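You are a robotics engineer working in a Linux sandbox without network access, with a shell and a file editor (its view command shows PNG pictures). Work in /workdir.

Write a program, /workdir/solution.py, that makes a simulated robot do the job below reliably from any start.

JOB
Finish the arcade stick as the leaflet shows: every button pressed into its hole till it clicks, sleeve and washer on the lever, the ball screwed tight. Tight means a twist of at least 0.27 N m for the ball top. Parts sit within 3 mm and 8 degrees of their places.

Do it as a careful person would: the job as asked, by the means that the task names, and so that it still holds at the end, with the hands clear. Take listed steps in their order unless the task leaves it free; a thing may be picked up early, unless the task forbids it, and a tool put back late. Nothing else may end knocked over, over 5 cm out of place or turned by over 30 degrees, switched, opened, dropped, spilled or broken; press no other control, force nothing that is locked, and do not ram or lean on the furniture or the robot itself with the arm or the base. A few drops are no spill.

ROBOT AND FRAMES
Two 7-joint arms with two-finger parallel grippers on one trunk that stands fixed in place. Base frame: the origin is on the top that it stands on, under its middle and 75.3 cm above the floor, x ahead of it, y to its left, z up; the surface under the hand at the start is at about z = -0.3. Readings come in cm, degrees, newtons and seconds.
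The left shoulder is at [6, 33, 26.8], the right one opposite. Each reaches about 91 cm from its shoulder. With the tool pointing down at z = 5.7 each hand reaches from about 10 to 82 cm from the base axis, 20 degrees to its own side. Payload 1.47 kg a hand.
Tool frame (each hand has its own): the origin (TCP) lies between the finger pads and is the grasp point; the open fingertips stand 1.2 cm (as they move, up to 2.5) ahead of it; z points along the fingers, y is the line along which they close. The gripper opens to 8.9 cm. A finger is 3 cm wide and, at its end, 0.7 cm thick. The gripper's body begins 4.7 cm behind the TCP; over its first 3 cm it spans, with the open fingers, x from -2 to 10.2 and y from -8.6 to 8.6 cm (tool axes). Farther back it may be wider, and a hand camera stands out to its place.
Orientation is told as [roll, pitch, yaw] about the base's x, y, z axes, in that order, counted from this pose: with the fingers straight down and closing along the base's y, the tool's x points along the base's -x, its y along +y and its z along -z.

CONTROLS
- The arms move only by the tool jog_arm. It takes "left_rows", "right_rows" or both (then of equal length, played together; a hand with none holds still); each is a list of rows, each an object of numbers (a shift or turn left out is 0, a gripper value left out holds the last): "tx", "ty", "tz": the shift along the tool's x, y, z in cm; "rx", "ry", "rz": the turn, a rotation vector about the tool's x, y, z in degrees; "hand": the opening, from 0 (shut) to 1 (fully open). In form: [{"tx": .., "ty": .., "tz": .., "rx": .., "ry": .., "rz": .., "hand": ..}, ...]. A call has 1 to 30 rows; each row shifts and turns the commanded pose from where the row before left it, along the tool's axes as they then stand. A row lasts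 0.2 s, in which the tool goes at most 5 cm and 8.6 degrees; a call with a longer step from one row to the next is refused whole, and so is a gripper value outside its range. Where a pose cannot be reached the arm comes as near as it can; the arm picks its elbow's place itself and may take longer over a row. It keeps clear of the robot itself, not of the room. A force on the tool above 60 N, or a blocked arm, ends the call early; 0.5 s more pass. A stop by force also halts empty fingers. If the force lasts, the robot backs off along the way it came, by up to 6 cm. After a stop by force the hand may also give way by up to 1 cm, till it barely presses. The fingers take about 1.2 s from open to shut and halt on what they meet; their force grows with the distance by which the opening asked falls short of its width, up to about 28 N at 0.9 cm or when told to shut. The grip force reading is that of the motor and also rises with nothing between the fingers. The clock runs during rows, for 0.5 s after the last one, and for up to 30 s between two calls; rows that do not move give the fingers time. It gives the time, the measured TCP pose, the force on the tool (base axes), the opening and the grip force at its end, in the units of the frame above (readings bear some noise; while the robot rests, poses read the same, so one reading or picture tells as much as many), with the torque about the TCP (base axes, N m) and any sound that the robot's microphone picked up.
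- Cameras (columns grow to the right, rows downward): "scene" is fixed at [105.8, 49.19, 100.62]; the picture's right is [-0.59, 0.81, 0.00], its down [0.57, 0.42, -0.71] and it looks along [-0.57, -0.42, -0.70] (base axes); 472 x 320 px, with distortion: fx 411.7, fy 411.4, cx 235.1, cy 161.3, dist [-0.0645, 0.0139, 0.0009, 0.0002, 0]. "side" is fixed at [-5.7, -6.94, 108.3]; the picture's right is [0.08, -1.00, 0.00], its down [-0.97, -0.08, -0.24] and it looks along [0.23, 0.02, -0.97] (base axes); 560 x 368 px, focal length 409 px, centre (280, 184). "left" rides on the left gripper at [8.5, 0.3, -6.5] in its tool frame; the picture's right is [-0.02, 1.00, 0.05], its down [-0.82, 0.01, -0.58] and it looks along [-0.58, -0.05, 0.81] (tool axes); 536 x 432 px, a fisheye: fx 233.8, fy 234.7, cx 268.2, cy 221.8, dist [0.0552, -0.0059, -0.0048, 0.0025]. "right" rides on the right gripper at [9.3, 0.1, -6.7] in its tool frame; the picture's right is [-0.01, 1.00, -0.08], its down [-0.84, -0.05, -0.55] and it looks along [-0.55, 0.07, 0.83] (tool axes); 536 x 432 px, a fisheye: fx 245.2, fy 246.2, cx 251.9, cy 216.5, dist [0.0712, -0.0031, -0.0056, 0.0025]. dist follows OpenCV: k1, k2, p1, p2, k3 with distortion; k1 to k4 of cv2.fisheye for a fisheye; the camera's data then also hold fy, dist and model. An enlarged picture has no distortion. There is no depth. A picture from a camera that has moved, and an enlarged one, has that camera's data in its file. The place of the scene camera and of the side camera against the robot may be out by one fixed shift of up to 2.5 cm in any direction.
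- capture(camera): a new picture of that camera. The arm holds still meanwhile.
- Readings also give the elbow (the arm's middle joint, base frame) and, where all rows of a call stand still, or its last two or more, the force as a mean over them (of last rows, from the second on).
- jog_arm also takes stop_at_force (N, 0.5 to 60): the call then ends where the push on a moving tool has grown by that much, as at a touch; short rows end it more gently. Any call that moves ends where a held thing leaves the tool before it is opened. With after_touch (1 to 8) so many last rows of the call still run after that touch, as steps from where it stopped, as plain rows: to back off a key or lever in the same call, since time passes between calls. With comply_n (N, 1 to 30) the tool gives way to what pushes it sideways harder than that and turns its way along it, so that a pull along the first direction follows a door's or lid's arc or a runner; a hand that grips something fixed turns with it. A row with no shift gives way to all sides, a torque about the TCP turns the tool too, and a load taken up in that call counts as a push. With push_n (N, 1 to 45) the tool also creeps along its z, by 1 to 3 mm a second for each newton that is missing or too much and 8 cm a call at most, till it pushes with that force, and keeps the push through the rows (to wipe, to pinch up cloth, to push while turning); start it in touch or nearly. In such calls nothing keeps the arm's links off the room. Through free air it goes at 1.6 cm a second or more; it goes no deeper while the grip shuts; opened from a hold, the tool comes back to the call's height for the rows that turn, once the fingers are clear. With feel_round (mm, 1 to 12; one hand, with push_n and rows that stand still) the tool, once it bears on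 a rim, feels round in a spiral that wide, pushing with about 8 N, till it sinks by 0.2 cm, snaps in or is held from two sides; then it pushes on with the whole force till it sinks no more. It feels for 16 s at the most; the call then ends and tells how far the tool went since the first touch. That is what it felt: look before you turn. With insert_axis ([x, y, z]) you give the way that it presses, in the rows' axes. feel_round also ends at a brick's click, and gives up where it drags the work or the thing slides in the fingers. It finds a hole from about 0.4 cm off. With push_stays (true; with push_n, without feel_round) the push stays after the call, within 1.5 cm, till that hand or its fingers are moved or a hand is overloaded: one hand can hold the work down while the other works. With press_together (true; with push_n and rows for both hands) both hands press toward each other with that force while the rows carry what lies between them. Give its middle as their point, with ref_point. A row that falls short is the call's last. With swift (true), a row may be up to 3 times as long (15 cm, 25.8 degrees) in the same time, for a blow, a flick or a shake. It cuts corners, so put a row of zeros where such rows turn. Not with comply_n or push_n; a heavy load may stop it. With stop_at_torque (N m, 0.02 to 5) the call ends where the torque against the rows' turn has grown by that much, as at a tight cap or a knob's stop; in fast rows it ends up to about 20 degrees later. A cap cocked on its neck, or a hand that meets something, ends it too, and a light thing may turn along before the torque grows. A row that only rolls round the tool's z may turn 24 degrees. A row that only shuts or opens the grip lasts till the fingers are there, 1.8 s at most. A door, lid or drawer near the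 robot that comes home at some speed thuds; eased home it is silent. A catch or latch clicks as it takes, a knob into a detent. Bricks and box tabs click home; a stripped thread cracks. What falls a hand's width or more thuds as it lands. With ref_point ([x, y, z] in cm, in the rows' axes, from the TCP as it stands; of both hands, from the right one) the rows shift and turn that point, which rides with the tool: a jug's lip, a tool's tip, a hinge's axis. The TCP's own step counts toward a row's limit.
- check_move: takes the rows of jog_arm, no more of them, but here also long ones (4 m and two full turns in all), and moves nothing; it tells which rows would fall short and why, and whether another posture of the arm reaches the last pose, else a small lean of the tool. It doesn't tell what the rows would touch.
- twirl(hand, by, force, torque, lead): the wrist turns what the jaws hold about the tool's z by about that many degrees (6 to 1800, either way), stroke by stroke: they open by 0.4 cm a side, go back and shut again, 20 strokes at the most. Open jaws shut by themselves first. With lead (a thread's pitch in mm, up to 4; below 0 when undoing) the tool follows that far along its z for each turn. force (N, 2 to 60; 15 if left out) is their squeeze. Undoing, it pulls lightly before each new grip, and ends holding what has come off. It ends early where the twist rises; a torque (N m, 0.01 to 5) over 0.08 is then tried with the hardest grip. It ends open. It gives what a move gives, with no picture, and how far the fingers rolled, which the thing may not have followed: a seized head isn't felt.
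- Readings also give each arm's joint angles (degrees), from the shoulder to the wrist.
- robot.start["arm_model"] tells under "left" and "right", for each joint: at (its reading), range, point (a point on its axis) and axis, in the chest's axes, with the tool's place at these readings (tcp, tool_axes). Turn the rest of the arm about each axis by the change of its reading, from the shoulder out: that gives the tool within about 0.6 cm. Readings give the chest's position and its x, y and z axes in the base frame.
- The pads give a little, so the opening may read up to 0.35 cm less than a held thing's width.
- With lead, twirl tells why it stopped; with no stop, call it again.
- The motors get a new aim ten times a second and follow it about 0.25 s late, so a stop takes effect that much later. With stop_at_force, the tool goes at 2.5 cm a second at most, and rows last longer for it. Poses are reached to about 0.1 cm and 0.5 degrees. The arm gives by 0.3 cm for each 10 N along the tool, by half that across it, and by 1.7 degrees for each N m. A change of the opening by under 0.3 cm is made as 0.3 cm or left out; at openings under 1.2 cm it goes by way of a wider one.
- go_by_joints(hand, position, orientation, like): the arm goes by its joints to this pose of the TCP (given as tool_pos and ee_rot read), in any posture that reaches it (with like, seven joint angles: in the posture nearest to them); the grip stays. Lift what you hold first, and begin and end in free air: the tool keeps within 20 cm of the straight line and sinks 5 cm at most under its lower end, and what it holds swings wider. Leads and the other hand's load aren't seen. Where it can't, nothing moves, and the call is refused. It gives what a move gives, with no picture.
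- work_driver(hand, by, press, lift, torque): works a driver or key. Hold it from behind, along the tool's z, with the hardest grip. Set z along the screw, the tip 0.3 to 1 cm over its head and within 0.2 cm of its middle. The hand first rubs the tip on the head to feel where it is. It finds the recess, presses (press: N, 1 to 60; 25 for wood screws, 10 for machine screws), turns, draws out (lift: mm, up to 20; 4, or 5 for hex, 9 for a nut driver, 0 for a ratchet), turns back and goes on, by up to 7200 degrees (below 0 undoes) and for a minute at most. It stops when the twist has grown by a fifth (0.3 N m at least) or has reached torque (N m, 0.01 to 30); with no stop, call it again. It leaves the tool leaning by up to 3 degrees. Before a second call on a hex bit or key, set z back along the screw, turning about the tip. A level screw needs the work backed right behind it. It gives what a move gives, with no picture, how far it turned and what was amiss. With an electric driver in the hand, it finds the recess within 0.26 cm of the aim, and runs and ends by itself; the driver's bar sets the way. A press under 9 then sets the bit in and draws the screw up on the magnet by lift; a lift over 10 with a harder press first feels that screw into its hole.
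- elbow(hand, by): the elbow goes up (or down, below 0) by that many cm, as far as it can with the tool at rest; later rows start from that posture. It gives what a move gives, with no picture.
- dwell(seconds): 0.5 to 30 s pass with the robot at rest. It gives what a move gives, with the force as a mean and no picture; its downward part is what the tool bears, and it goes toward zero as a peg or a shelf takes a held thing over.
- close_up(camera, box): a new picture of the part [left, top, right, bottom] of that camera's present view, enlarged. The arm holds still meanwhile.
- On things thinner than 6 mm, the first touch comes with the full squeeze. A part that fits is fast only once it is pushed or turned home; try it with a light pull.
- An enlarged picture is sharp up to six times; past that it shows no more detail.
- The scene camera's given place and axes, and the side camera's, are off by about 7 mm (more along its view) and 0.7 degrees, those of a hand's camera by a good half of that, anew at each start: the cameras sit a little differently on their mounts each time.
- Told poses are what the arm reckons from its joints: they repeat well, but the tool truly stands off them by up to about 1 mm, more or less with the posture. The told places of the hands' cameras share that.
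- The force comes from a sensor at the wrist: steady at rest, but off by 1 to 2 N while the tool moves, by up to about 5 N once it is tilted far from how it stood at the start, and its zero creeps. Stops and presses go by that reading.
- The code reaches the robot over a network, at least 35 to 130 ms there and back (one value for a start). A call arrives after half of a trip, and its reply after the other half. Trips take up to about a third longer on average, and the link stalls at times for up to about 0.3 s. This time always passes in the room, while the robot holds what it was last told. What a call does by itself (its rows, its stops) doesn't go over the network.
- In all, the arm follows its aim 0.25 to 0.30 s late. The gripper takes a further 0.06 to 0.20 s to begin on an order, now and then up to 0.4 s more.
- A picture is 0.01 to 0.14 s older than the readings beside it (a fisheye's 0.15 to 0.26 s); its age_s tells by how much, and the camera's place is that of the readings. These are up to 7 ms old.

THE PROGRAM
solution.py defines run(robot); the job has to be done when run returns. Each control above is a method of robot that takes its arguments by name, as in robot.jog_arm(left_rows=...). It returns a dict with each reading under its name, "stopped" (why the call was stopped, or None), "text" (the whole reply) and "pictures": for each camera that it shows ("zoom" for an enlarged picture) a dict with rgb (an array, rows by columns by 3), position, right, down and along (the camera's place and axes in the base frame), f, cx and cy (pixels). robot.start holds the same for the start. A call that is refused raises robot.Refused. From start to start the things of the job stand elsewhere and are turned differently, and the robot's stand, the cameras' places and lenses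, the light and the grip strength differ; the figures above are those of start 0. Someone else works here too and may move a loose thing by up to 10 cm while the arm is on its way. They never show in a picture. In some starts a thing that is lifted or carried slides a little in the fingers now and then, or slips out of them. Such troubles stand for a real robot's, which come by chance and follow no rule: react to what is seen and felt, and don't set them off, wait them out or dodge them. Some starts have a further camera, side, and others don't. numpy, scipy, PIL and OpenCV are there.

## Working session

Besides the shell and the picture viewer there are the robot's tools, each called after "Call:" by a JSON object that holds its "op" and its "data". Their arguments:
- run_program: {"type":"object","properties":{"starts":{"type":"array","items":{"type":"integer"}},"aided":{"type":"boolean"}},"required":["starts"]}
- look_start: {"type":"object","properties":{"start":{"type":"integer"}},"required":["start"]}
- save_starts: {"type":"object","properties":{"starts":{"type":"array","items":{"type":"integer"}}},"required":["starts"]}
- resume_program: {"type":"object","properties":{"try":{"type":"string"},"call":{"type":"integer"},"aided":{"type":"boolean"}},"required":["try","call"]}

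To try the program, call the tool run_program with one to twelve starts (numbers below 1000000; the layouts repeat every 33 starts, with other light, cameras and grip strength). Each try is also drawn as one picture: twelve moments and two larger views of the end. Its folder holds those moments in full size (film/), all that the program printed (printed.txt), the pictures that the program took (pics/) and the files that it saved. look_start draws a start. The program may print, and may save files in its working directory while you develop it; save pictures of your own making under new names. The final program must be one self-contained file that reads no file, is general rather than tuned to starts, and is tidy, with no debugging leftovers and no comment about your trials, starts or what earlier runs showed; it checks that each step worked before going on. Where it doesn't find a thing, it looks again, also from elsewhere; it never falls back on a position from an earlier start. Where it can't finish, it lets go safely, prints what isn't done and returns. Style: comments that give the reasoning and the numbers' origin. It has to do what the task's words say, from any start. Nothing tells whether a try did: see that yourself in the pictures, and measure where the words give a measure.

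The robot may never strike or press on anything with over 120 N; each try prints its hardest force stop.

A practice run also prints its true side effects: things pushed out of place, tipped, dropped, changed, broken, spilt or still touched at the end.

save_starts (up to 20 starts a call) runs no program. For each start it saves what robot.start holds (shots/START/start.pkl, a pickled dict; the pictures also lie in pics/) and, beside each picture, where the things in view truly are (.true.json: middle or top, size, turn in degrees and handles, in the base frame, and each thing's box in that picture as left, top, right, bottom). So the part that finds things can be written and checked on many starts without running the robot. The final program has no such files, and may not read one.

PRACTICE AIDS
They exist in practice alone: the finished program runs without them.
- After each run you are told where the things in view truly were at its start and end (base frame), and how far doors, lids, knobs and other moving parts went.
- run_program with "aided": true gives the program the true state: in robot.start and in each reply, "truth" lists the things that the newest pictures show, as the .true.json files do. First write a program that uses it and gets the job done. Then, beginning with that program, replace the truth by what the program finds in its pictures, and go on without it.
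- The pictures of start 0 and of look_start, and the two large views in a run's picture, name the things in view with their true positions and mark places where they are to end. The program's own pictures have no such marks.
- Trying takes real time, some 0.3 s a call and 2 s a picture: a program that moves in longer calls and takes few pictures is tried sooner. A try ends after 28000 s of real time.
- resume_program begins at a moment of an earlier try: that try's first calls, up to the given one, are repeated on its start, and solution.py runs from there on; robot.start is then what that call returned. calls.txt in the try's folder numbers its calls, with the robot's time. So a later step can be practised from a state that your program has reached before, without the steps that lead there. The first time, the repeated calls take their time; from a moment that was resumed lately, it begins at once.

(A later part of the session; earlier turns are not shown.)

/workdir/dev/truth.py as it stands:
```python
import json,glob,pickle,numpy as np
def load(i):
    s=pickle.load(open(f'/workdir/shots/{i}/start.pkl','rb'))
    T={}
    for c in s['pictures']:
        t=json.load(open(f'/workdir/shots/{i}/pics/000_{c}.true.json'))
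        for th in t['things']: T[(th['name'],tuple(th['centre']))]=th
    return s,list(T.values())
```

```bash
cd /workdir/dev; cat src/k_job.py; cat hooks.py build.py ed.py
```

```text
# ------------------------------------------------------------------------------------ the job

NEAR_FIT = (0.4, 0.25, 0.15, 0.1)  # the reaches of a fit to a picture from close by
BARE_SPOT = np.array([-4.6, 3.0, 0])  # on the panel, between the lever and the holes
TIGHT = 0.36  # N m: a third over the 0.27 that is asked for, as the sensor is a little off


class Job:
    """The steps of the work.  Each checks its outcome and raises Trouble if that is wrong."""

    def __init__(self, robot):
        self.bench = Bench(robot)
        self.arms, self.room, self.case = self.bench.arms, self.bench.room, self.bench.case
        self.planner = Planner(self.bench)
        self.steps = []   # the leaflet's steps, each a list of seats
        self.lost = None  # a part that has gone astray, as it was last seen

    @property
    def open_seats(self):
        return [seat for step in self.steps for seat in step if seat not in self.case.filled]

    def prepare(self):
        self.bench.survey()
        shapes, colours = self.bench.shapes, self.bench.colours
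        for n, (row, size) in enumerate([('small', 'small'), ('upper', 'large'), ('lower', 'large')]):
            self.steps.append([Seat(f'{row} button {i % 4 + 1}', self.case, shapes[size + ' button'],
                                    HOLES[i], colours[i]) for i in range(4 * n, 4 * n + 4)])
        self.steps += [[Seat(name, self.case, shapes[name], LEVER)] for name in ('sleeve', 'washer', 'ball')]
        _dump(self)  #dev

    def touch_panel(self):
        """Each hand views the panel from close by and touches it: pictures leave heights in doubt."""
        views, heights = [], []
        for arm in reversed(self.arms):
            aims = self.planner.presses(arm, self.case.at(BARE_SPOT), [0])
            if aims:
                first = self.planner.nearest(aims)
                for aim in (first, max(aims, key=lambda aim: angle(aim.axes[:, 0], first.axes[:, 0]) - 30 * aim.cost)):
                    self.hover(aim)
                    views.append(self.view_case(arm, aim.position))
                if arm.feel(aim.position - 1.3 * UP - arm.position, 4):
                    heights.append(arm.position[2] - fingertip(0))
                self.rise(arm)
        _log('touched', np.array(heights) - self.case.middle[2])  #dev
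        if heights and abs(np.mean(heights) - self.case.middle[2]) < 0.7:
            self.bench.recalibrate(views, np.mean(heights))

    def hover(self, aim):
        self.room.make_way(aim.arm)
        if not aim.arm.hold and abs(aim.arm.opening - aim.opening) > 0.3:
            aim.arm.set_opening(aim.opening)
        self.room.travel(aim.arm, aim.joints)

    @staticmethod
    def rise(arm, way=UP):
        arm.glide(arm.position + HOVER * way, pace=0.3, within=1)

    # -------------------------------------------------------------------------------- looking

    def view_case(self, arm, place):
        place = np.append(place[:2], self.case.middle[2])
        return self.bench.look(arm, place + 0.4 * across(Camera(arm).eye - place, UP), 9)

    def check_case(self, arm, seat):
        """Measures the case from close by.  If it has been moved, finds it anew and gives False."""
        case = self.case
        before = case.middle, case.axes
        score = case.fit([self.view_case(arm, seat.pose(0).middle)], (0.7, *NEAR_FIT), (0.5, 0.5, 0.02, 2, 1e-6))
        _log('case', score, case.middle - before[0])  #dev
        if score < GOOD_FIT:
            case.middle, case.axes = before
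            self.bench.find_case([case.middle[:2]])
        return score >= GOOD_FIT

    def check_part(self, arm, part):
        """Measures a loose part from close by, right before it is gripped."""
        view = self.bench.look(arm, part.middle, 3.2)
        seen = copy.copy(part)
        seen.fit([view], NEAR_FIT, (0.5, 0.5, 0.02, 10, 10))
        if seen.score < 0.7 or part.tilt > 0:  # what lies on its side may have rolled a little
            turned = [Part(part.shape, part.middle, turn(a * UP) @ part.axis) for a in range(-30, 31, 10)]
            for guess in Spot([view], part.middle).guesses(turned, grid(0, np.eye(3), (1.4, 1.4), 0.2).reshape(-1, 3), 1):
                if guess.fit([view], NEAR_FIT[1:], (0.5, 0.5, 0.02, 10, 10)) > seen.score:
                    seen = guess
        _log('hover', seen.score, seen.middle - part.middle, 'hue', round(float(angle(seen.seen_colour([view]), part.colour))), _true(seen))  #dev
        if seen.score < GOOD_FIT:
            self.room.things.remove(part)
            self.lost = part
            raise Trouble('it is no longer where it was seen')
        part.middle, part.axis = seen.middle, seen.axis
        if part.shape.kind == 'ball':
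            part.find_thread([view])
        self.bench.settle(part)

    def check_grip(self, arm):
        # The fingers were told to shut 1 cm farther than the part lets them.
        if arm.opening < 2 * arm.hold.shape.radius - 0.65:
            self.lost, arm.hold = arm.hold.out_of(arm.position, arm.axes), None
            raise Trouble('it is not in the fingers')

    def check_hold(self, arm):
        """Measures how the part lies in the fingers: as it was taken, unless it has clearly slid."""
        self.check_grip(arm)
        part, shape = arm.hold.out_of(arm.position, arm.axes), arm.hold.shape
        view = self.bench.look(arm, part.middle, 3.2)
        waist = part.middle + shape.waist * part.axis
        leans = [0] if shape.kind == 'ball' else range(-80, 81, 8)
        turned = [Part(shape, waist - shape.waist * axis, axis, part.colour)
                  for axis in turn(np.outer(leans, arm.axes[:, 1])) @ part.axis]
        slid = Spot([view], part.middle).guesses(turned, grid(0, arm.axes[:, ::2], (1.2, 1.2), 0.15).reshape(-1, 3), 3)
        slid = max(slid, key=lambda guess: guess.fit([view], NEAR_FIT, (0.5, 0.05, 0.5, 2, 15), arm.axes))
        part.fit([view], NEAR_FIT, (0.2, 0.05, 0.015, 0.2, 0.2), arm.axes)
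        _log('hold', part.score, part.into(arm.position, arm.axes).middle - arm.hold.middle, 'slid', slid.score, (slid.middle - part.middle) @ arm.axes, angle(slid.axis, part.axis), _true(part, arm.axes))  #dev
        if slid.score > part.score + 0.08:
            part = slid
            _log('SLID', _true(part, arm.axes))  #dev
        if part.score > 0.4:  # the dark sleeve may hardly show between the dark fingers
            arm.hold = part.into(arm.position, arm.axes)

    def check_seated(self, arm, seat):
        home, part = seat.pose(seat.home), seat.pose(seat.home)
        view = self.bench.look(arm, home.middle, 3.2)
        part.fit([view], NEAR_FIT, (0.3, 0.3, 0.3, 5, 5), floor=self.case.middle[2] - 0.1)
        _log('seated', part.score, part.middle - home.middle, part.tilt, _true(home))  #dev
        if part.score < 0.45 or norm(part.middle - home.middle) > 0.5 or part.tilt > 8:
            self.lost = home
            raise Trouble('it did not stay in its place')

    # -------------------------------------------------------------------------------- carrying

    def choose(self, seat):
        """A part that suits the seat, its first pick, and where that takes it."""
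        def suits(part):
            if part.shape is not seat.shape or seat.colour is None:
                return part.shape is seat.shape
            # Print and plastic differ in hue, so a part has the nearest of the leaflet's colours.
            colours = np.array([other.colour for step in self.steps for other in step if other.shape is seat.shape])
            return angle(colours[angle(part.colour, colours).argmin()], seat.colour) < 8

        for twist in (None, 30):
            if twist:
                self.bench.take_stock([other.shape for other in self.open_seats], twist)
            for part in sorted(filter(suits, self.bench.parts), key=lambda part: -part.tilt):
                plan = self.planner.plan(part, seat, part)
                if plan:
                    return part, *plan
                _log('NO PLAN', seat.name, part.middle, part.tilt); _dump(self)  #dev
        raise Trouble('no hand can take it' if any(map(suits, self.bench.parts)) else 'it is not in sight')

    def pick_up(self, part, aim):
        arm, shape = aim.arm, part.shape
        _log('PICK', shape.name, arm.name, part.middle, part.tilt, 'lam', 180 - aim.hold.tilt, 'cost', aim.cost)  #dev
        for looks in range(3):
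            if looks and np.abs(aim.joints - arm.joints).max() < 25:
                break
            self.hover(aim)
            self.check_part(arm, part)
            aim = self.planner.nearest(self.planner.picks(arm, aim.hold, part, part))
            if not aim:
                _log('REPLAN'); _dump(self)  #dev
                return
        if abs(arm.opening - aim.opening) > 0.3:
            arm.set_opening(aim.opening)
        arm.glide(aim.position + (HOVER - 1.5) * aim.way, aim.axes)
        if arm.feel(aim.position - arm.position, 5) and norm(aim.position - arm.position) > 0.3:
            self.rise(arm, aim.way)
            raise Trouble('the fingers met something on the way down to it')
        self.room.things.remove(part)
        arm.set_opening(2 * shape.radius - 1)
        arm.hold = hold = part.into(arm.position, arm.axes)
        # Shutting centres the part between the pads and squares it to them.
        hold.middle[1] = 0
        if shape.kind != 'ball':
            hold.axis = unit(hold.axis * (1, 0, 1)) * np.sign(hold.axis @ aim.hold.axis)
        _log('gripped', arm.opening - 2 * shape.radius, arm.force)  #dev
        self.rise(arm, aim.way)
        self.check_grip(arm)

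    def bring(self, arm, goal):
        """Carries the part over a goal and measures it there; the aim, or None if there is none."""
        measured = False
        for _ in range(5):
            aim = self.planner.nearest(self.planner.places(arm, arm.hold, goal))
            if not aim or (measured and np.abs(aim.joints - arm.joints).max() < 25):
                return aim
            self.hover(aim)
            self.check_hold(arm)
            measured = isinstance(goal, Part) or self.check_case(arm, goal)
        return None

    def put_down(self, arm, planned=()):
        """Sets the held part down on the mat: as planned, else upright, else as it can."""
        shape = arm.hold.shape
        rests = (self.planner.rests(shape, tilt) for tilt in (0, LYING[shape.kind], 180 - arm.hold.tilt))
        aim = next(filter(None, (self.bring(arm, rest) for rest in itertools.chain(planned, *rests))), None)
        if not aim:
            raise Trouble('there is no room to put it down')
        _log('PUT', aim.target.middle, aim.target.tilt, aim.cost)  #dev
        arm.glide(aim.position + (HOVER - 1.5) * aim.way, aim.axes)
        arm.feel(aim.position + 0.4 * aim.way - arm.position, 4) or arm.feel(-0.55 * aim.way, 2, row=0.06)
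        _log('down', arm.position - aim.position, arm.force)  #dev
        part, arm.hold = arm.hold.out_of(arm.position, arm.axes), None
        self.bench.settle(part)
        self.room.things.append(part)
        arm.set_opening(aim.opening)
        self.rise(arm, aim.way)
        self.check_part(arm, part)

    # -------------------------------------------------------------------------------- fitting

    def lower(self, aim, seat):
        """Lowers the part into its seat; False, and back above it, if it doesn't go in."""
        arm = aim.arm
        depth = seat.pose(seat.mouth).middle[2] - aim.target.middle[2]
        arm.glide(aim.position + (depth + 1.2) * UP, aim.axes, pace=0.4)
        arm.feel(aim.position + (depth + 0.3) * UP - arm.position, 4)
        self.bench.look(arm, arm.hold.out_of(arm.position, arm.axes).middle, 3)  #dev
        # A firmer push lets the chamfers of a button and of the ball centre them.
        force = 5 if seat.shape.two_way else 10
        for radius in (0, 0.15, 0.3):
            if radius:  # it stands on a rim: rub it round in a spiral, pressed by the arm's spring
                spiral = np.linspace(0, radius, 25)[:, None] * heading(np.arange(25) * 45.0)
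                poses = [(arm.position + step - 0.2 * UP, arm.axes) for step in (*spiral, 0)]
                arm.jog(arm.rows_through(poses))
            arm.feel(aim.position - arm.position, force, row=0.15)
            _log('lowered', radius, depth, arm.position - aim.position, arm.force)  #dev
            self.check_grip(arm)
            short = arm.position[2] - aim.position[2]
            if short < 0.2:
                return True
            if short > depth + 0.3:
                break
        arm.glide(aim.position + HOVER * UP, pace=0.3, within=1)
        return False

    def press(self, arm, seat):
        """Presses a button home with the shut fingers."""
        top = seat.pose(seat.home).middle + seat.shape.height / 2 * UP
        aim = self.planner.nearest(self.planner.presses(arm, top, (0, 10, -10, 20, -20)))
        if not aim:
            raise Trouble('no hand can press it')
        self.hover(aim)
        arm.glide(aim.position + 0.3 * UP, aim.axes, pace=0.4)
        for force in (30, 45):  # push fits take up to 42 N
            arm.feel(aim.position - 4 * UP - arm.position, force, row=0.15)
            clicked = any(sound in arm.readings['text'] for sound in ('snap', 'click'))
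            proud = arm.position[2] - aim.position[2] + 0.5
            _log('press', force, clicked, proud, angle(arm.axes[:, 2], -UP))  #dev
            if clicked:
                break
        self.rise(arm)
        if not clicked and abs(proud) > 0.25:
            raise Trouble('it did not click home')

    def screw(self, arm, seat):
        """Screws the ball down till it is tight.  The lever's M6 thread has a lead of 1 mm."""
        for _ in range(4):
            reply = arm.call('twirl', hand=arm.name, by=720, torque=TIGHT, lead=1.0)
            proud = arm.hold.out_of(arm.position, arm.axes).middle[2] - seat.pose(seat.home).middle[2]
            _log('twirl', reply['stopped'], reply.get('fingers rolled'), proud)  #dev
            if reply['stopped']:
                break

    def install(self, seat):
        """Fetches the seat's part and fits it."""
        for _ in range(6):
            part, pick, goal = self.choose(seat)
            arm = pick.arm
            self.pick_up(part, pick)
            tries = (self.bring(arm, seat) for _ in range(3) if arm.hold and goal is seat)
            if any(self.lower(aim, seat) for aim in itertools.takewhile(bool, tries)):
                break
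            if arm.hold:
                self.put_down(arm, [goal] if goal is not seat else [])
        else:
            raise Trouble('it does not go in')
        if seat.shape.kind == 'ball':
            self.screw(arm, seat)
        arm.hold = None
        arm.set_opening(2 * seat.shape.radius + 0.5)
        self.rise(arm)
        self.check_seated(arm, seat)
        if seat.shape.kind == 'button':
            self.press(arm, seat)
        self.case.filled.append(seat)
        _log('DONE', seat.name, arm.readings['time_s'])  #dev

    def recover(self):
        """After trouble: empties the hands, lifts them clear, and looks for what has gone astray."""
        for arm in self.arms:
            if arm.hold:
                arm.call('dwell', seconds=1.0)  # time for the fingers to shut if the part is gone
                with contextlib.suppress(Trouble):
                    self.check_grip(arm)
            if self.room.gap(arm, arm.joints[None])[0] < 0:
                self.rise(arm)
            if arm.hold:
                self.put_down(arm)
        lost, self.lost = self.lost, None
        if lost:
            self.bench.search(lost.shape, lost.middle)

    def run(self):
        self.prepare()
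        self.touch_panel()
        for step in self.steps:
            for _ in range(5):
                for seat in (seat for seat in step if seat not in self.case.filled):
                    try:
                        self.recover()
                        self.install(seat)
                    except Trouble as trouble:
                        _log('TROUBLE', seat.name, trouble); _dump(self)  #dev
        self.room.make_way()


def run(robot):
    Job(robot).run()


# ---- dev hooks
import pickle as _pk, time as _tm, traceback as _tb
_run = run
_LOG = open('log.txt', 'w')
def _log(*a):
    print('[%d]' % len(_Rec.calls), *[np.round(x, 2).tolist() if isinstance(x, (np.ndarray, float, np.floating)) else x for x in a], file=_LOG, flush=True)
def _true(part, axes=np.eye(3)):
    T = [t for t in (_Rec.truth or []) if part.shape.name.split()[0] in t['name']]
    if not T: return ''
    t = min(T, key=lambda t: norm(part.middle - t['centre']))
    return 'ERR %s tilt %.0f/%d' % (np.round((part.middle - t['centre']) @ axes, 2).tolist(), part.tilt, t['tilt'])
def _dump(job):
    b = job.bench
    _pk.dump(dict(case=(b.case.middle, b.case.axes, b.case.scale), mat=b.mat.__dict__, leaf=b.leaflet.__dict__, col=b.colours, table=b.room.table, cl=b.room.clutter.data,
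                  parts=[(p.shape.name, p.middle, p.axis, p.colour) for p in b.parts], filled=[s.name for s in b.case.filled], sweep=[a.sweep for a in b.arms], fix=[a.lens_fix for a in b.arms],
                  readings={k: v for k, v in b.arms[0].readings.items() if k.startswith(('left_', 'right_'))}), open('state%d.pkl' % len(_Rec.calls), 'wb'))
class _Rec:
    calls = []; truth = {}
    def __init__(s, robot):
        s._r = robot; s.start = robot.start; s.Refused = robot.Refused; s._f = open('rec.pkl', 'wb')
        _pk.dump({k: v for k, v in robot.start.items() if k != 'pictures'}, s._f); _Rec.truth = robot.start.get('truth')
    def __getattr__(s, name):
        def call(**k):
            t = _tm.time(); where = [f.name for f in _tb.extract_stack()[-9:-1]]
            try: r = getattr(s._r, name)(**k)
            except s.Refused as e:
                _Rec.calls.append(name); _pk.dump((name, k, str(e), 0, where), s._f); _log('REFUSED', name, str(e)[:150]); raise
            _Rec.calls.append(name)
            if len(_Rec.calls) > 1500: raise RuntimeError('too many calls')
            d = dict(r); d['pictures'] = {c: dict(p, rgb=cv2.imencode('.png', p['rgb'], [cv2.IMWRITE_PNG_COMPRESSION, 1])[1]) for c, p in r.get('pictures', {}).items()}
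            _pk.dump((name, k, d, _tm.time() - t, where), s._f); s._f.flush()
            if r.get('truth'): _Rec.truth = r['truth']
            extra = [l for l in r['text'].split('\n') if name not in ('capture', 'close_up') and not l.startswith(('left_', 'right_', 'chest', 'time_s', 'stopped', 'left joints', 'right joints', 'fingers', 'strokes')) and l != 'heard: snap']
            if extra or (r.get('stopped') and 'as was asked' not in r['stopped']): _log('  <', name, r.get('time_s'), (r.get('stopped') or '')[:120], extra)
            return r
        return call
def run(robot):
    t = _tm.time(); c = _tm.process_time()
    try: _run(_Rec(robot))
    except Exception: _log(_tb.format_exc()); print('CRASH', _tb.format_exc()[-300:])
    _log('real', _tm.time() - t, 'cpu', _tm.process_time() - c)
import sys,glob,re
def source(final=False,extra=None):
    s='\n\n'.join(open(f).read() for f in sorted(glob.glob('/workdir/dev/src/*.py')))
    if extra: s+='\n\n'+open(extra).read()
    if final: s=''.join(l for l in s.splitlines(True) if not l.rstrip().endswith('#dev'))
    return s
if __name__=='__main__':
    final='final' in sys.argv; extra=[a for a in sys.argv[1:] if a.endswith('.py')]
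    s=source(final,extra[0] if extra else None)
    if not final: s+=open('/workdir/dev/hooks.py').read()
    compile(s,'solution.py','exec'); open('/workdir/solution.py','w').write(s); print(s.count('\n'),'lines')
def sub(f,a,b,n=1):
    f='/workdir/dev/src/'+[x for x in __import__('os').listdir('/workdir/dev/src') if x.startswith(f+'_')][0] if len(f)==1 else f
    s=open(f).read(); assert s.count(a)>=1,(f,a); assert n==0 or s.count(a)==1,('many',f,a); open(f,'w').write(s.replace(a,b))
def cut(f,a,b,new):
    """replace from a up to (not including) b; b=None: to the end"""
    f='/workdir/dev/src/'+[x for x in __import__('os').listdir('/workdir/dev/src') if x.startswith(f+'_')][0] if len(f)==1 else f
    s=open(f).read(); assert s.count(a)==1,(s.count(a),f,a); i=s.index(a); j=len(s) if b is None else s.index(b,i+1); open(f,'w').write(s[:i]+new+s[j:])
```

```bash
cd /workdir/dev; cat sumlog.sh; cat show.py; cat lib.py; cut -c1-200 ../runs/014_start77/log.txt | grep -v "^\[[0-9]*\] \(   not\|found\|plan\)" | head -230
```

```text
#!/bin/bash
for n in "$@"; do d=$(ls -d /workdir/runs/*_start$n | tail -1); echo "== $n ($((n%33))) done $(grep -c DONE $d/log.txt)"; grep -E 'TROUBLE|  <|real|NO PLAN|REPLAN|SLID|PUT|Error|File|sweep.* -[0-9.]+ [-0-9.]+$|lowered 0\.|press 45' $d/log.txt | grep -v 'twirl.*rose to the torque' | cut -c1-${W:-190} | head -${N:-22}; done
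from lib import *
s,L=records(rundir(sys.argv[1])); a,b=int(sys.argv[2]),int(sys.argv[3]); names=sys.argv[4:]
for i,(name,k,r,dt,where) in enumerate(L,1):
    if not a<=i<=b: continue
    if isinstance(r,str): print(i,name,'REFUSED',r[:200]); continue
    h=k.get('hand') or k.get('camera') or ('left' if 'left_rows' in k else 'right')
    T=[(t['name'][:11],t['centre'],t['yaw'],t['tilt']) for t in r.get('truth') or [] if any(n in t['name'] for n in names)]
    if name in('capture','close_up'):
        print(i,name,where[-2],*T); continue
    opt={x:(round(y,2) if isinstance(y,float) else y) for x,y in k.items() if 'rows' not in x and x not in('hand','position','orientation','like','insert_axis')}
    extra=[l[:110] for l in r['text'].split('\n') if not l.startswith(('left_','right_','chest','time_s','stopped','left joints','right joints'))]
    print(i,'%.1f'%r['time_s'],'/'.join(w for w in where[-5:] if w not in('call','jog','run','install','follow')),h[0],opt or '',r[h+'_tool_pos'],r[h+'_ee_rot'],r[h+'_wrist_force'],r[h+'_grip_width'],'|',(r['stopped'] or '').split('): ')[-1][:40],*extra,*T)
import sys,time,pickle,glob,os; sys.path.insert(0,'/workdir/dev')
import build,linecache
from truth import load; from mont import mont
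def module(extra=None):
    src=build.source(extra=extra); fn='/tmp/sol_%d.py'%os.getpid(); linecache.cache[fn]=(len(src),None,src.splitlines(True),fn); return compile(src,fn,'exec')
exec(module(os.environ.get('EXTRA')))
np.set_printoptions(precision=2,suppress=True,linewidth=170)
VERB=[True]
def _log(*a):
    if VERB[0]: print(*[np.round(x,2).tolist() if isinstance(x,(np.ndarray,float,np.floating)) else x for x in a])
class Mock:
    class Refused(Exception): pass
    def __init__(s,i):
        s.start,T=load(i); s.start['truth']=T; s.st=dict(s.start); s.A={n:Arm(s,n,s.st) for n in('left','right')}; s.n=[]
    def capture(s,camera): return s.start
    def close_up(s,camera,box): s.n.append('z'); return None
    def put(s,n,q):
        p,R=s.A[n].forward(q); s.st[n+'_tool_pos']=p; s.st[n+'_ee_rot']=Rotation.from_matrix(R@FINGERS_DOWN).as_euler('xyz',degrees=True); s.st[n+'_joint angles']=q
        return dict(s.st,stopped=None,text='')
    def go_by_joints(s,hand,position,orientation,like): s.n.append('g'); return s.put(hand,np.array(like))
    def jog_arm(s,**k):
        n='left' if 'left_rows' in k else 'right'; a=s.A[n]; p,R=a.position,a.axes; s.n.append('j')
        for w in k[n+'_rows']:
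            p=p+R@[w.get(x,0) for x in('tx','ty','tz')]; R=R@turn([w.get(x,0) for x in('rx','ry','rz')])
            if 'hand' in w: s.st[n+'_grip_width']=w['hand']*8.9
        return s.put(n,a.inverse(p,R)[0])
def records(d):
    f=open(d+'/rec.pkl','rb'); start=pickle.load(f); L=[]
    try:
        while True: L.append(pickle.load(f))
    except (EOFError,pickle.UnpicklingError): pass
    return start,L
def decode(r): return dict(r,pictures={c:dict(p,rgb=cv2.imdecode(p['rgb'],1)) for c,p in r['pictures'].items()})
def rundir(n): return sorted(glob.glob(f'/workdir/runs/*_start{n}'))[-1] if not os.path.isdir(str(n)) else n
def recorded(d,keep=lambda i:True):
    start,L=records(rundir(d)); st=dict(start)
    class R:
        def capture(s,camera): return decode([l for l in L if l[0]=='capture' and l[1]['camera']==camera][0][2])
    R.start=start; A={n:Arm(R(),n,st) for n in('left','right')}; V=[]
    for i,(name,k,r,dt,where) in enumerate(L):
        if isinstance(r,str): continue
        if name in('capture','close_up'):
            if i<2 or not keep(i+1): continue
            v=View(A[k['camera']],list(decode(r)['pictures'].values())[0],np.vstack([a.balls() for a in A.values()])); v.call=i+1; v.truth=r.get('truth'); v.where=where; v.tool=v.arm.position,v.arm.axes,v.arm.opening; V.append(v)
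        else: st.update(r)
    return start,list(A.values()),V
def bgr(v,gain=1): return np.clip(v.image[...,::-1]/16.*gain,0,255).astype('u1').copy()
def dots(im,uv,col=(0,255,0),r=1,k=1):
    for u in uv.reshape(-1,2):
        if np.abs(u).max()<5000: cv2.circle(im,(int(((u[0]+.5)*k-.5)*16),int(((u[1]+.5)*k-.5)*16)),int(r*16),col,-1,cv2.LINE_AA,4)
    return im
def kind(t):
    n=t['name']; return 'small' if 'small' in n else 'large' if 'large' in n else 'sleeve' if 'sleeve' in n else 'washer' if 'washer' in n else 'ball' if 'ball' in n else 'case'
def crop(v,p,parts=(),half=2.6,px=200,gain=1.2):
    fr=axes_from(p-v.eye,-UP+1e-3); st=2*half/px; g=grid(p,fr,(half,half),st); im=np.clip(v.colours(g)[...,::-1]*gain,0,255).astype('u1').copy(); im[~v.shows(g),1]//=2
    for q in parts:
        P=q.middle+q.shape.outline_from(v.eye-q.middle,q.axis)[0]; r=(P-v.eye)@fr; dots(im,r[:,:2]/r[:,2:]*norm(p-v.eye)/st+g.shape[0]//2,(255,255,0),.8)
    return im
def _true(*a): return ''
def _dump(*a): pass
[13] leaflet 5663 3503 [23.95, 0.77, 12.96] [16.39, 15.03] [0.86, 0.09, 0.51]
[13] sweep left 68.8 [-120.0, 120.0] 5.54 -24.0
[13] sweep right 43.2 [-120.0, 120.0] 6.9 -34.0
[18] case search 0.7 [51.58, 5.11, 4.82] 84
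[148] calibrated 18 0.96 [51.74, 5.06, 4.59] 0.98 [-0.27, -0.11, 0.5, 0.06, -0.09, -0.02] [0.64, 0.19, -0.42, 0.13, 0.52, 0.26]
[148] mat 0.47 [53.84, 2.66, 0.3] 86.5
[148] leaflet 6201 5271 [26.19, 6.5, 12.78] [21.5, 15.53] [0.86, -0.0, 0.5]
[148] sweep left -62.3 [-44.0, 120.0] -0.53 -66.0
[148] sweep right 25.8 [-120.0, 120.0] 8.23 -32.0
[148] thread 0.0 [0.87, 0.0, 0.5]
[170] touched [-0.08, -0.07]
[170] recalibrated -0.07 0.95 [51.75, 5.07, 4.52] 98.12 [-0.2, -0.14, 0.6, 0.05, -0.02, 0.01] [0.59, 0.18, -0.31, 0.1, 0.47, 0.23]
[170] PICK small button left [42.84, -22.92, 1.48] 0.0 lam 0.0 cost 1.42
[175] hover 0.91 [-0.01, 0.01, 0.02] hue 1 ERR [0.03, -0.01, 0.1] tilt 1/0
[178] gripped -0.02 [-0.1, 0.3, 0.4]
[181] hold 0.83 [-0.05, -0.01, -0.02] slid 0.85 [0.09, -0.0, -0.08] 0.73 ERR [-0.07, -0.04, -0.04] tilt 0/0
[182] case 0.95 [0.01, -0.03, -0.0]
[186] lowered 0 0.69 [-0.06, 0.03, 0.06] [0.0, 0.2, 0.0]
[189] seated 0.98 [0.13, 0.04, 0.37] 0.7 ERR [0.02, 0.05, -0.14] tilt 0/0
[193] press 30 True 0.06 0.14
[194] DONE small button 1 184.3
[194] PICK small button left [61.29, 34.67, 1.48] 0.0 lam 0.0 cost 0.0
[198] hover 0.92 [0.0, 0.0, 0.02] hue 1 ERR [-0.01, 0.07, 0.1] tilt 1/0
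[201] gripped 0.03 [-0.1, 0.2, 0.1]
[203]   < jog_arm 198.9 stopped in row 4 (left hand): the held thing left the tool; the commanded pose is now the measured one []
[203] TROUBLE small button 2 the left arm stopped: stopped in row 4 (left hand): the held thing left the tool; the commanded pose is now the measured one
[213] PICK small button left [65.97, 24.29, 1.46] 80.9 lam 22.5 cost 13.5
[217] hover 0.81 [0.05, -0.02, 0.0] hue 2 ERR [0.02, 0.07, 0.07] tilt 80/83
[220] gripped 0.03 [-0.1, 0.5, 0.5]
[223] hold 0.78 [-0.01, -0.01, 0.0] slid 0.9 [0.04, 0.0, -0.03] 4.55 ERR [-0.01, -0.07, -0.1] tilt 1/4
[223] SLID ERR [0.02, -0.07, -0.13] tilt 5/4
[224] case 0.9 [0.0, 0.01, -0.01]
[226] hold 0.91 [-0.03, -0.0, -0.0] slid 0.92 [0.04, 0.0, -0.03] 0.17 ERR [0.01, -0.02, -0.09] tilt 0/1
[226] PUT [52.56, -18.3, 1.46] 0.0 3.63
[229] down [0.06, -0.0, 0.13] [-0.1, 0.1, 0.8]
[232] hover 0.88 [0.15, 0.02, 0.04] hue 3 ERR [0.16, 0.02, 0.11] tilt 0/0
[232] PICK small button left [50.26, 21.61, 1.48] 0.0 lam 0.0 cost 0.63
[236] hover 0.93 [0.03, -0.01, 0.02] hue 1 ERR [0.09, -0.0, 0.1] tilt 1/0
[239] gripped -0.02 [-0.3, 0.5, 0.5]
[242] hold 0.87 [-0.09, -0.01, -0.02] slid 0.89 [0.11, 0.01, -0.1] 0.08 ERR [-0.12, -0.1, 0.01] tilt 0/0
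[243] case 0.95 [0.01, 0.01, 0.07]
[247] lowered 0 0.69 [-0.02, 0.02, -0.02] [-1.8, 1.1, -0.2]
[250] seated 0.98 [0.04, -0.06, 0.3] 0.43 ERR [0.09, 0.07, -0.08] tilt 0/0
[254] press 30 False 0.13 0.1
[255] press 45 True -0.02 0.1
[256] DONE small button 3 279.4
[256] PICK small button left [38.94, -10.67, 1.48] 0.0 lam 0.0 cost 1.16
[260] hover 0.86 [0.04, -0.04, 0.02] hue 1 ERR [0.08, -0.01, 0.1] tilt 1/0
[263] gripped -0.02 [0.0, 0.5, 0.4]
[266] hold 0.82 [0.0, -0.04, 0.0] slid 0.84 [0.01, 0.0, -0.0] 0.82 ERR [0.06, -0.04, -0.13] tilt 0/0
[267] case 0.96 [0.18, -0.17, -0.06]
[271] lowered 0 0.69 [0.03, -0.07, -0.01] [-0.1, 0.3, 0.3]
[274] seated 0.99 [0.0, -0.08, 0.33] 0.39 ERR [0.03, 0.07, -0.14] tilt 0/0
[278] press 30 False 0.16 0.0
[279] press 45 True 0.04 0.0
[280] DONE small button 4 315.6
[280] PICK small button right [52.76, -18.28, 1.46] 0.0 lam 0.0 cost 0.29
[286] hover 0.96 [-0.13, 0.02, 0.03] hue 7 ERR [0.03, 0.04, 0.09] tilt 0/0
[289] gripped 0.03 [0.0, 0.1, -0.1]
[292] hold 0.83 [-0.04, 0.04, -0.02] slid 0.93 [0.14, 0.02, -0.14] 2.46 ERR [-0.12, 0.03, 0.02] tilt 0/1
[292] SLID ERR [0.02, 0.05, -0.12] tilt 3/1
[293] case 0.91 [-0.02, -0.05, -0.02]
[297] lowered 0 0.69 [0.02, 0.07, 0.07] [-0.1, -0.2, -0.1]
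[300] seated 0.99 [0.04, -0.03, 0.36] 0.28 ERR [-0.02, 0.03, -0.16] tilt 0/0
[304] press 30 False 0.19 0.3
[305] press 45 True 0.09 0.91
[306] DONE small button 2 357.6
[306] PICK large button right [64.43, -20.94, 1.48] 0.0 lam 0.0 cost 0.0
[311] hover 0.94 [0.06, -0.03, 0.03] hue 3 ERR [0.09, 0.03, 0.11] tilt 0/0
[314] gripped -0.05 [-0.2, -0.1, 0.1]
[317] hold 0.93 [-0.01, 0.02, -0.02] slid 0.94 [0.09, -0.0, -0.08] 0.37 ERR [-0.04, -0.02, -0.08] tilt 0/0
[318] case 0.97 [0.36, 0.31, 0.03]
[322] lowered 0 0.69 [0.03, -0.05, -0.04] [-0.1, 0.0, -0.3]
[325] seated 0.98 [-0.07, 0.12, 0.36] 0.5 ERR [0.05, 0.05, -0.13] tilt 0/0
[330] press 30 False 0.18 0.0
[331] press 45 True 0.06 0.71
[332] DONE upper button 1 398.1
[332] PICK large button right [63.14, -11.21, 1.48] 0.0 lam 0.0 cost 0.0
[336] hover 0.96 [0.0, -0.02, 0.03] hue 1 ERR [0.04, -0.03, 0.11] tilt 0/0
[339] gripped -0.02 [-0.2, -0.2, -0.1]
[342] hold 0.91 [-0.03, 0.04, -0.02] slid 0.93 [0.09, -0.0, -0.1] 0.23 ERR [-0.09, 0.08, -0.05] tilt 0/0
[343] case 0.84 [0.14, 0.19, -0.01]
[347] lowered 0 0.69 [0.03, 0.02, -0.05] [0.1, 0.1, -0.2]
[350] seated 0.98 [0.03, -0.09, 0.36] 0.12 ERR [-0.09, 0.05, -0.14] tilt 0/0
[354] press 30 False 0.2 0.22
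[355] press 45 False 0.19 0.76
[356] DONE upper button 2 437.1
[356] PICK large button right [72.31, -6.02, 0.54] 0.0 lam 7.5 cost 0.7
[360] hover 0.9 [-0.06, 0.04, 0.03] hue 0 ERR [-0.05, 0.12, 0.08] tilt 0/0
[363] gripped 0.01 [0.2, 0.2, 0.1]
[366] hold 0.89 [-0.02, 0.01, -0.01] slid 0.92 [0.05, 0.01, -0.05] 1.24 ERR [-0.12, 0.05, -0.05] tilt 0/0
[367] case 0.84 [0.35, 0.23, -0.0]
[371] lowered 0 0.69 [-0.03, -0.02, 0.06] [0.2, 0.1, -0.6]
[374] seated 0.92 [0.01, -0.03, 0.29] 1.4 ERR [0.0, 0.01, -0.15] tilt 0/0
[378] press 30 False 0.2 0.41
[379] press 45 False 0.2 0.14
[380] DONE upper button 3 473.7
[380] PICK large button right [53.5, -28.04, 1.48] 0.0 lam 0.0 cost 0.42
[384] hover 0.86 [0.08, 0.05, 0.02] hue 1 ERR [-0.02, 0.0, 0.1] tilt 0/0
[387] gripped -0.02 [0.5, -0.1, 0.2]
[390] hold 0.86 [-0.07, 0.02, -0.02] slid 0.88 [0.12, 0.01, -0.13] 0.38 ERR [-0.13, 0.03, -0.02] tilt 0/0
[391] case 0.89 [0.11, 0.13, 0.06]
[395] lowered 0 0.69 [0.03, 0.02, 0.05] [2.6, 1.6, 0.3]
[398] seated 0.73 [-0.01, 0.16, -0.09] 1.09 ERR [0.01, -0.02, -0.09] tilt 0/0
[402] press 30 False 0.15 0.45
[403] press 45 True 0.02 0.64
[404] DONE upper button 4 513.4
[404] PICK large button left [60.23, 24.0, 1.48] 0.0 lam 0.0 cost 0.0
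[410] hover 0.88 [0.1, 0.03, 0.04] hue 1 ERR [0.03, 0.03, 0.11] tilt 0/0
[413] gripped -0.02 [0.0, 0.2, 0.6]
[416] hold 0.88 [0.03, -0.02, -0.01] slid 0.82 [0.05, -0.0, -0.0] 6.48 ERR [-0.06, 0.02, -0.13] tilt 0/0
[417] case 0.82 [0.41, 0.44, -0.05]
[421] lowered 0 0.69 [-0.02, 0.02, 0.04] [0.3, 0.4, 0.2]
[424] seated 0.95 [-0.05, -0.02, 0.35] 0.18 ERR [0.03, 0.05, -0.14] tilt 0/0
[429] press 30 True 0.06 0.2
[430] DONE lower button 1 554.2
[430] PICK large button right [40.03, 8.41, 1.48] 0.0 lam 0.0 cost 0.02
[436] hover 0.87 [0.08, 0.06, 0.03] hue 5 ERR [0.01, 0.07, 0.1] tilt 1/0
[439] gripped 0.01 [0.0, -0.4, 0.4]
[442] hold 0.9 [-0.03, 0.04, -0.02] slid 0.92 [0.1, 0.01, -0.11] 0.38 ERR [0.01, 0.06, 0.02] tilt 0/0
[443] case 0.89 [0.19, -0.04, 0.03]
[447] lowered 0 0.69 [0.01, -0.02, 0.03] [2.5, -0.8, 0.3]
[450] seated 0.98 [-0.09, -0.01, 0.33] 0.28 ERR [0.05, 0.14, -0.1] tilt 0/0
[454] press 30 False 0.15 0.3
[455] press 45 True 0.03 0.89
[456] DONE lower button 2 601.0
[456] PICK large button right [40.59, 18.38, 1.48] 0.0 lam 0.0 cost 0.1
[460] hover 0.91 [0.09, 0.09, 0.03] hue 3 ERR [-0.03, 0.07, 0.11] tilt 0/0
[463] gripped 0.01 [0.2, -0.2, 0.1]
[466] hold 0.93 [0.01, 0.06, -0.02] slid 0.93 [0.07, 0.0, -0.08] 0.2 ERR [-0.0, 0.09, -0.04] tilt 1/1
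[467] case 0.91 [0.33, 0.29, 0.06]
[471] lowered 0 0.69 [0.01, 0.02, -0.08] [0.0, -0.1, -0.4]
[474] seated 0.99 [-0.03, -0.07, 0.23] 0.28 ERR [-0.08, 0.16, -0.04] tilt 0/0
[478] press 30 False 0.1 0.14
[479] press 45 True -0.02 1.0
[480] DONE lower button 3 640.1
[480] PICK large button left [72.37, 13.54, 0.54] 0.0 lam 0.0 cost 0.36
[486] hover 0.83 [-0.04, -0.1, 0.02] hue 2 ERR [0.02, -0.06, 0.07] tilt 0/0
[489] gripped 0.01 [0.1, 0.6, 0.3]
[492] hold 0.79 [-0.05, 0.01, -0.03] slid 0.76 [0.12, 0.0, -0.06] 6.72 ERR [-0.1, 0.01, 0.02] tilt 0/0
[493] case 0.84 [0.59, 0.36, -0.03]
[495] hold 0.78 [-0.03, -0.0, -0.02] slid 0.76 [0.13, -0.01, -0.07] 6.84 ERR [-0.13, -0.03, 0.02] tilt 0/0
[496] case 0.84 [0.0, -0.01, -0.01]
[498] hold 0.8 [0.01, -0.02, -0.02] slid 0.77 [0.1, -0.01, -0.04] 6.87 ERR [-0.11, -0.02, -0.02] tilt 0/0
[499] case 0.83 [-0.0, -0.0, -0.01]
[501] hold 0.78 [0.07, 0.01, -0.01] slid 0.74 [0.06, -0.01, -0.0] 6.87 ERR [-0.04, 0.08, -0.03] tilt 0/0
[502] case 0.84 [-0.01, 0.01, -0.01]
[504] hold 0.8 [0.0, 0.0, -0.01] slid 0.76 [0.07, -0.0, -0.0] 6.88 ERR [-0.03, 0.08, -0.05] tilt 0/0
[505] case 0.84 [0.01, 0.0, 0.0]
[507] hold 0.85 [-0.02, -0.01, -0.02] slid 0.91 [0.08, -0.01, -0.06] 2.56 ERR [-0.03, -0.08, -0.11] tilt 0/0
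[507] PUT [52.56, -18.3, 1.52] 0.0 0.01
[510] down [0.05, -0.18, -0.01] [0.6, 0.0, 1.3]
[513] hover 0.71 [0.02, -0.04, -0.0] hue 4 ERR [0.03, -0.01, 0.12] tilt 2/0
[513] PICK large button left [52.63, -18.51, 1.52] 0.0 lam 0.0 cost 0.26
[516] hover 0.69 [-0.03, 0.01, 0.0] hue 3 ERR [-0.0, 0.0, 0.12] tilt 2/0
[519] gripped -0.05 [0.3, 0.5, 0.4]
[522] hold 0.73 [0.17, 0.01, 0.01] slid 0.76 [-0.14, -0.0, 0.27] 6.36 ERR [0.17, -0.01, -0.36] tilt 0/0
[523] case 0.86 [0.02, -0.02, 0.03]
[527] lowered 0 0.69 [-0.01, -0.07, -0.02] [-2.5, -0.1, 1.1]
[530] seated 0.86 [0.01, -0.04, 0.27] 0.41 ERR [-0.06, 0.01, -0.06] tilt 0/0
[534] press 30 False 0.11 0.36
[535] press 45 True -0.02 0.45
[536] DONE lower button 4 719.5
[536] PICK sleeve left [56.45, 27.26, 1.33] 0.0 lam 0.0 cost 0.15
[540] hover 0.83 [0.14, 0.07, 0.0] hue 1 ERR [-0.0, 0.02, 0.03] tilt 1/0
[543] gripped -0.08 [0.1, 0.4, 0.4]
[546] hold 0.69 [0.03, 0.01, 0.0] slid 0.72 [0.26, -0.01, -0.2] 48.64 ERR [0.14, 0.06, -0.17] tilt 0/1
[547] case 0.87 [0.28, 0.08, -0.03]
[551] lowered 0 2.94 [0.01, 0.05, 1.86] [0.4, 0.7, 0.5]
[553] lowered 0.15 2.94 [-0.08, 0.03, 0.0] [0.5, 3.0, 1.1]
[556] seated 0.87 [-0.08, 0.08, 0.06] 0.67 ERR [0.1, -0.0, 0.06] tilt 0/0
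[556] DONE sleeve 754.6
[556] PICK washer left [45.09, 25.65, 1.51] 0.0 lam 0.0 cost 1.22
[560] hover 0.71 [0.17, -0.0, 0.0] hue 1 ERR [0.06, 0.05, 0.11] tilt 3/0
[563] gripped -0.12 [0.4, 0.5, 0.7]
[566] hold 0.8 [0.11, 0.0, 0.0] slid 0.8 [0.0, -0.0, -0.0] 0.35 ERR [0.07, 0.0, -0.15] tilt 0/0
[567] case 0.84 [-0.04, 0.01, -0.01]
[571] lowered 0 2.26 [0.1, -0.08, 1.26] [0.3, 0.3, 1.0]
[573] lowered 0.15 2.26 [-0.0, -0.05, 1.26] [0.7, 0.5, 1.5]
[575] lowered 0.3 2.26 [0.07, -0.01, 0.93] [0.3, 0.5, 0.3]
[578] hold 0.79 [-0.01, -0.02, 0.01] slid 0.79 [0.05, -0.0, -0.05] 1.53 ERR [0.09, 0.0, -0.08] tilt 0/1
[579] case 0.84 [0.01, -0.07, -0.02]
[583] lowered 0 2.26 [0.08, -0.09, 1.26] [0.3, 0.5, 1.0]
[585] lowered 0.15 2.26 [0.03, -0.05, 1.08] [0.5, 0.4, 0.5]
[587] lowered 0.3 2.26 [-0.04, -0.02, -0.02] [0.3, 0.4, 0.5]
[590] seated 0.72 [-0.04, 0.12, 0.13] 0.65 ERR [0.09, 0.04, 0.01] tilt 0/0
[590] DONE washer 817.9
[590] PICK ball left [75.31, 21.75, 0.85] 0.0 lam 0.0 cost 3.84
[594] hover 0.9 [-0.05, -0.02, -0.01] hue 1 ERR [-0.04, 0.03, 0.04] tilt 0/0
[594] thread 0.02 [-0.5, 0.87, 0.0]
[597] gripped -0.04 [0.2, 0.4, 0.4]
[600] hold 0.98 [0.03, -0.01, 0.01] slid 0.98 [-0.02, -0.0, 0.02] 0.0 ERR [0.02, 0.01, -0.05] tilt 0/0
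[601] case 0.85 [0.05, -0.03, -0.01]
[605] lowered 0 0.59 [0.02, 0.03, -0.0] [0.0, 0.3, 0.2]
[606] twirl None 720.0 0.25
[607] twirl None 720.0 0.05
[608]   < twirl 960.4 the twist at the wrist rose to the torque asked for []
[608] twirl the twist at the wrist rose to the torque asked for 182.0 0.04
[611] seated 0.95 [0.06, -0.05, -0.03] 0.0 ERR [0.03, 0.1, 0.12] tilt 0/0
[611] DONE ball 963.1
[613] real 1193.55 cpu 42.2
```

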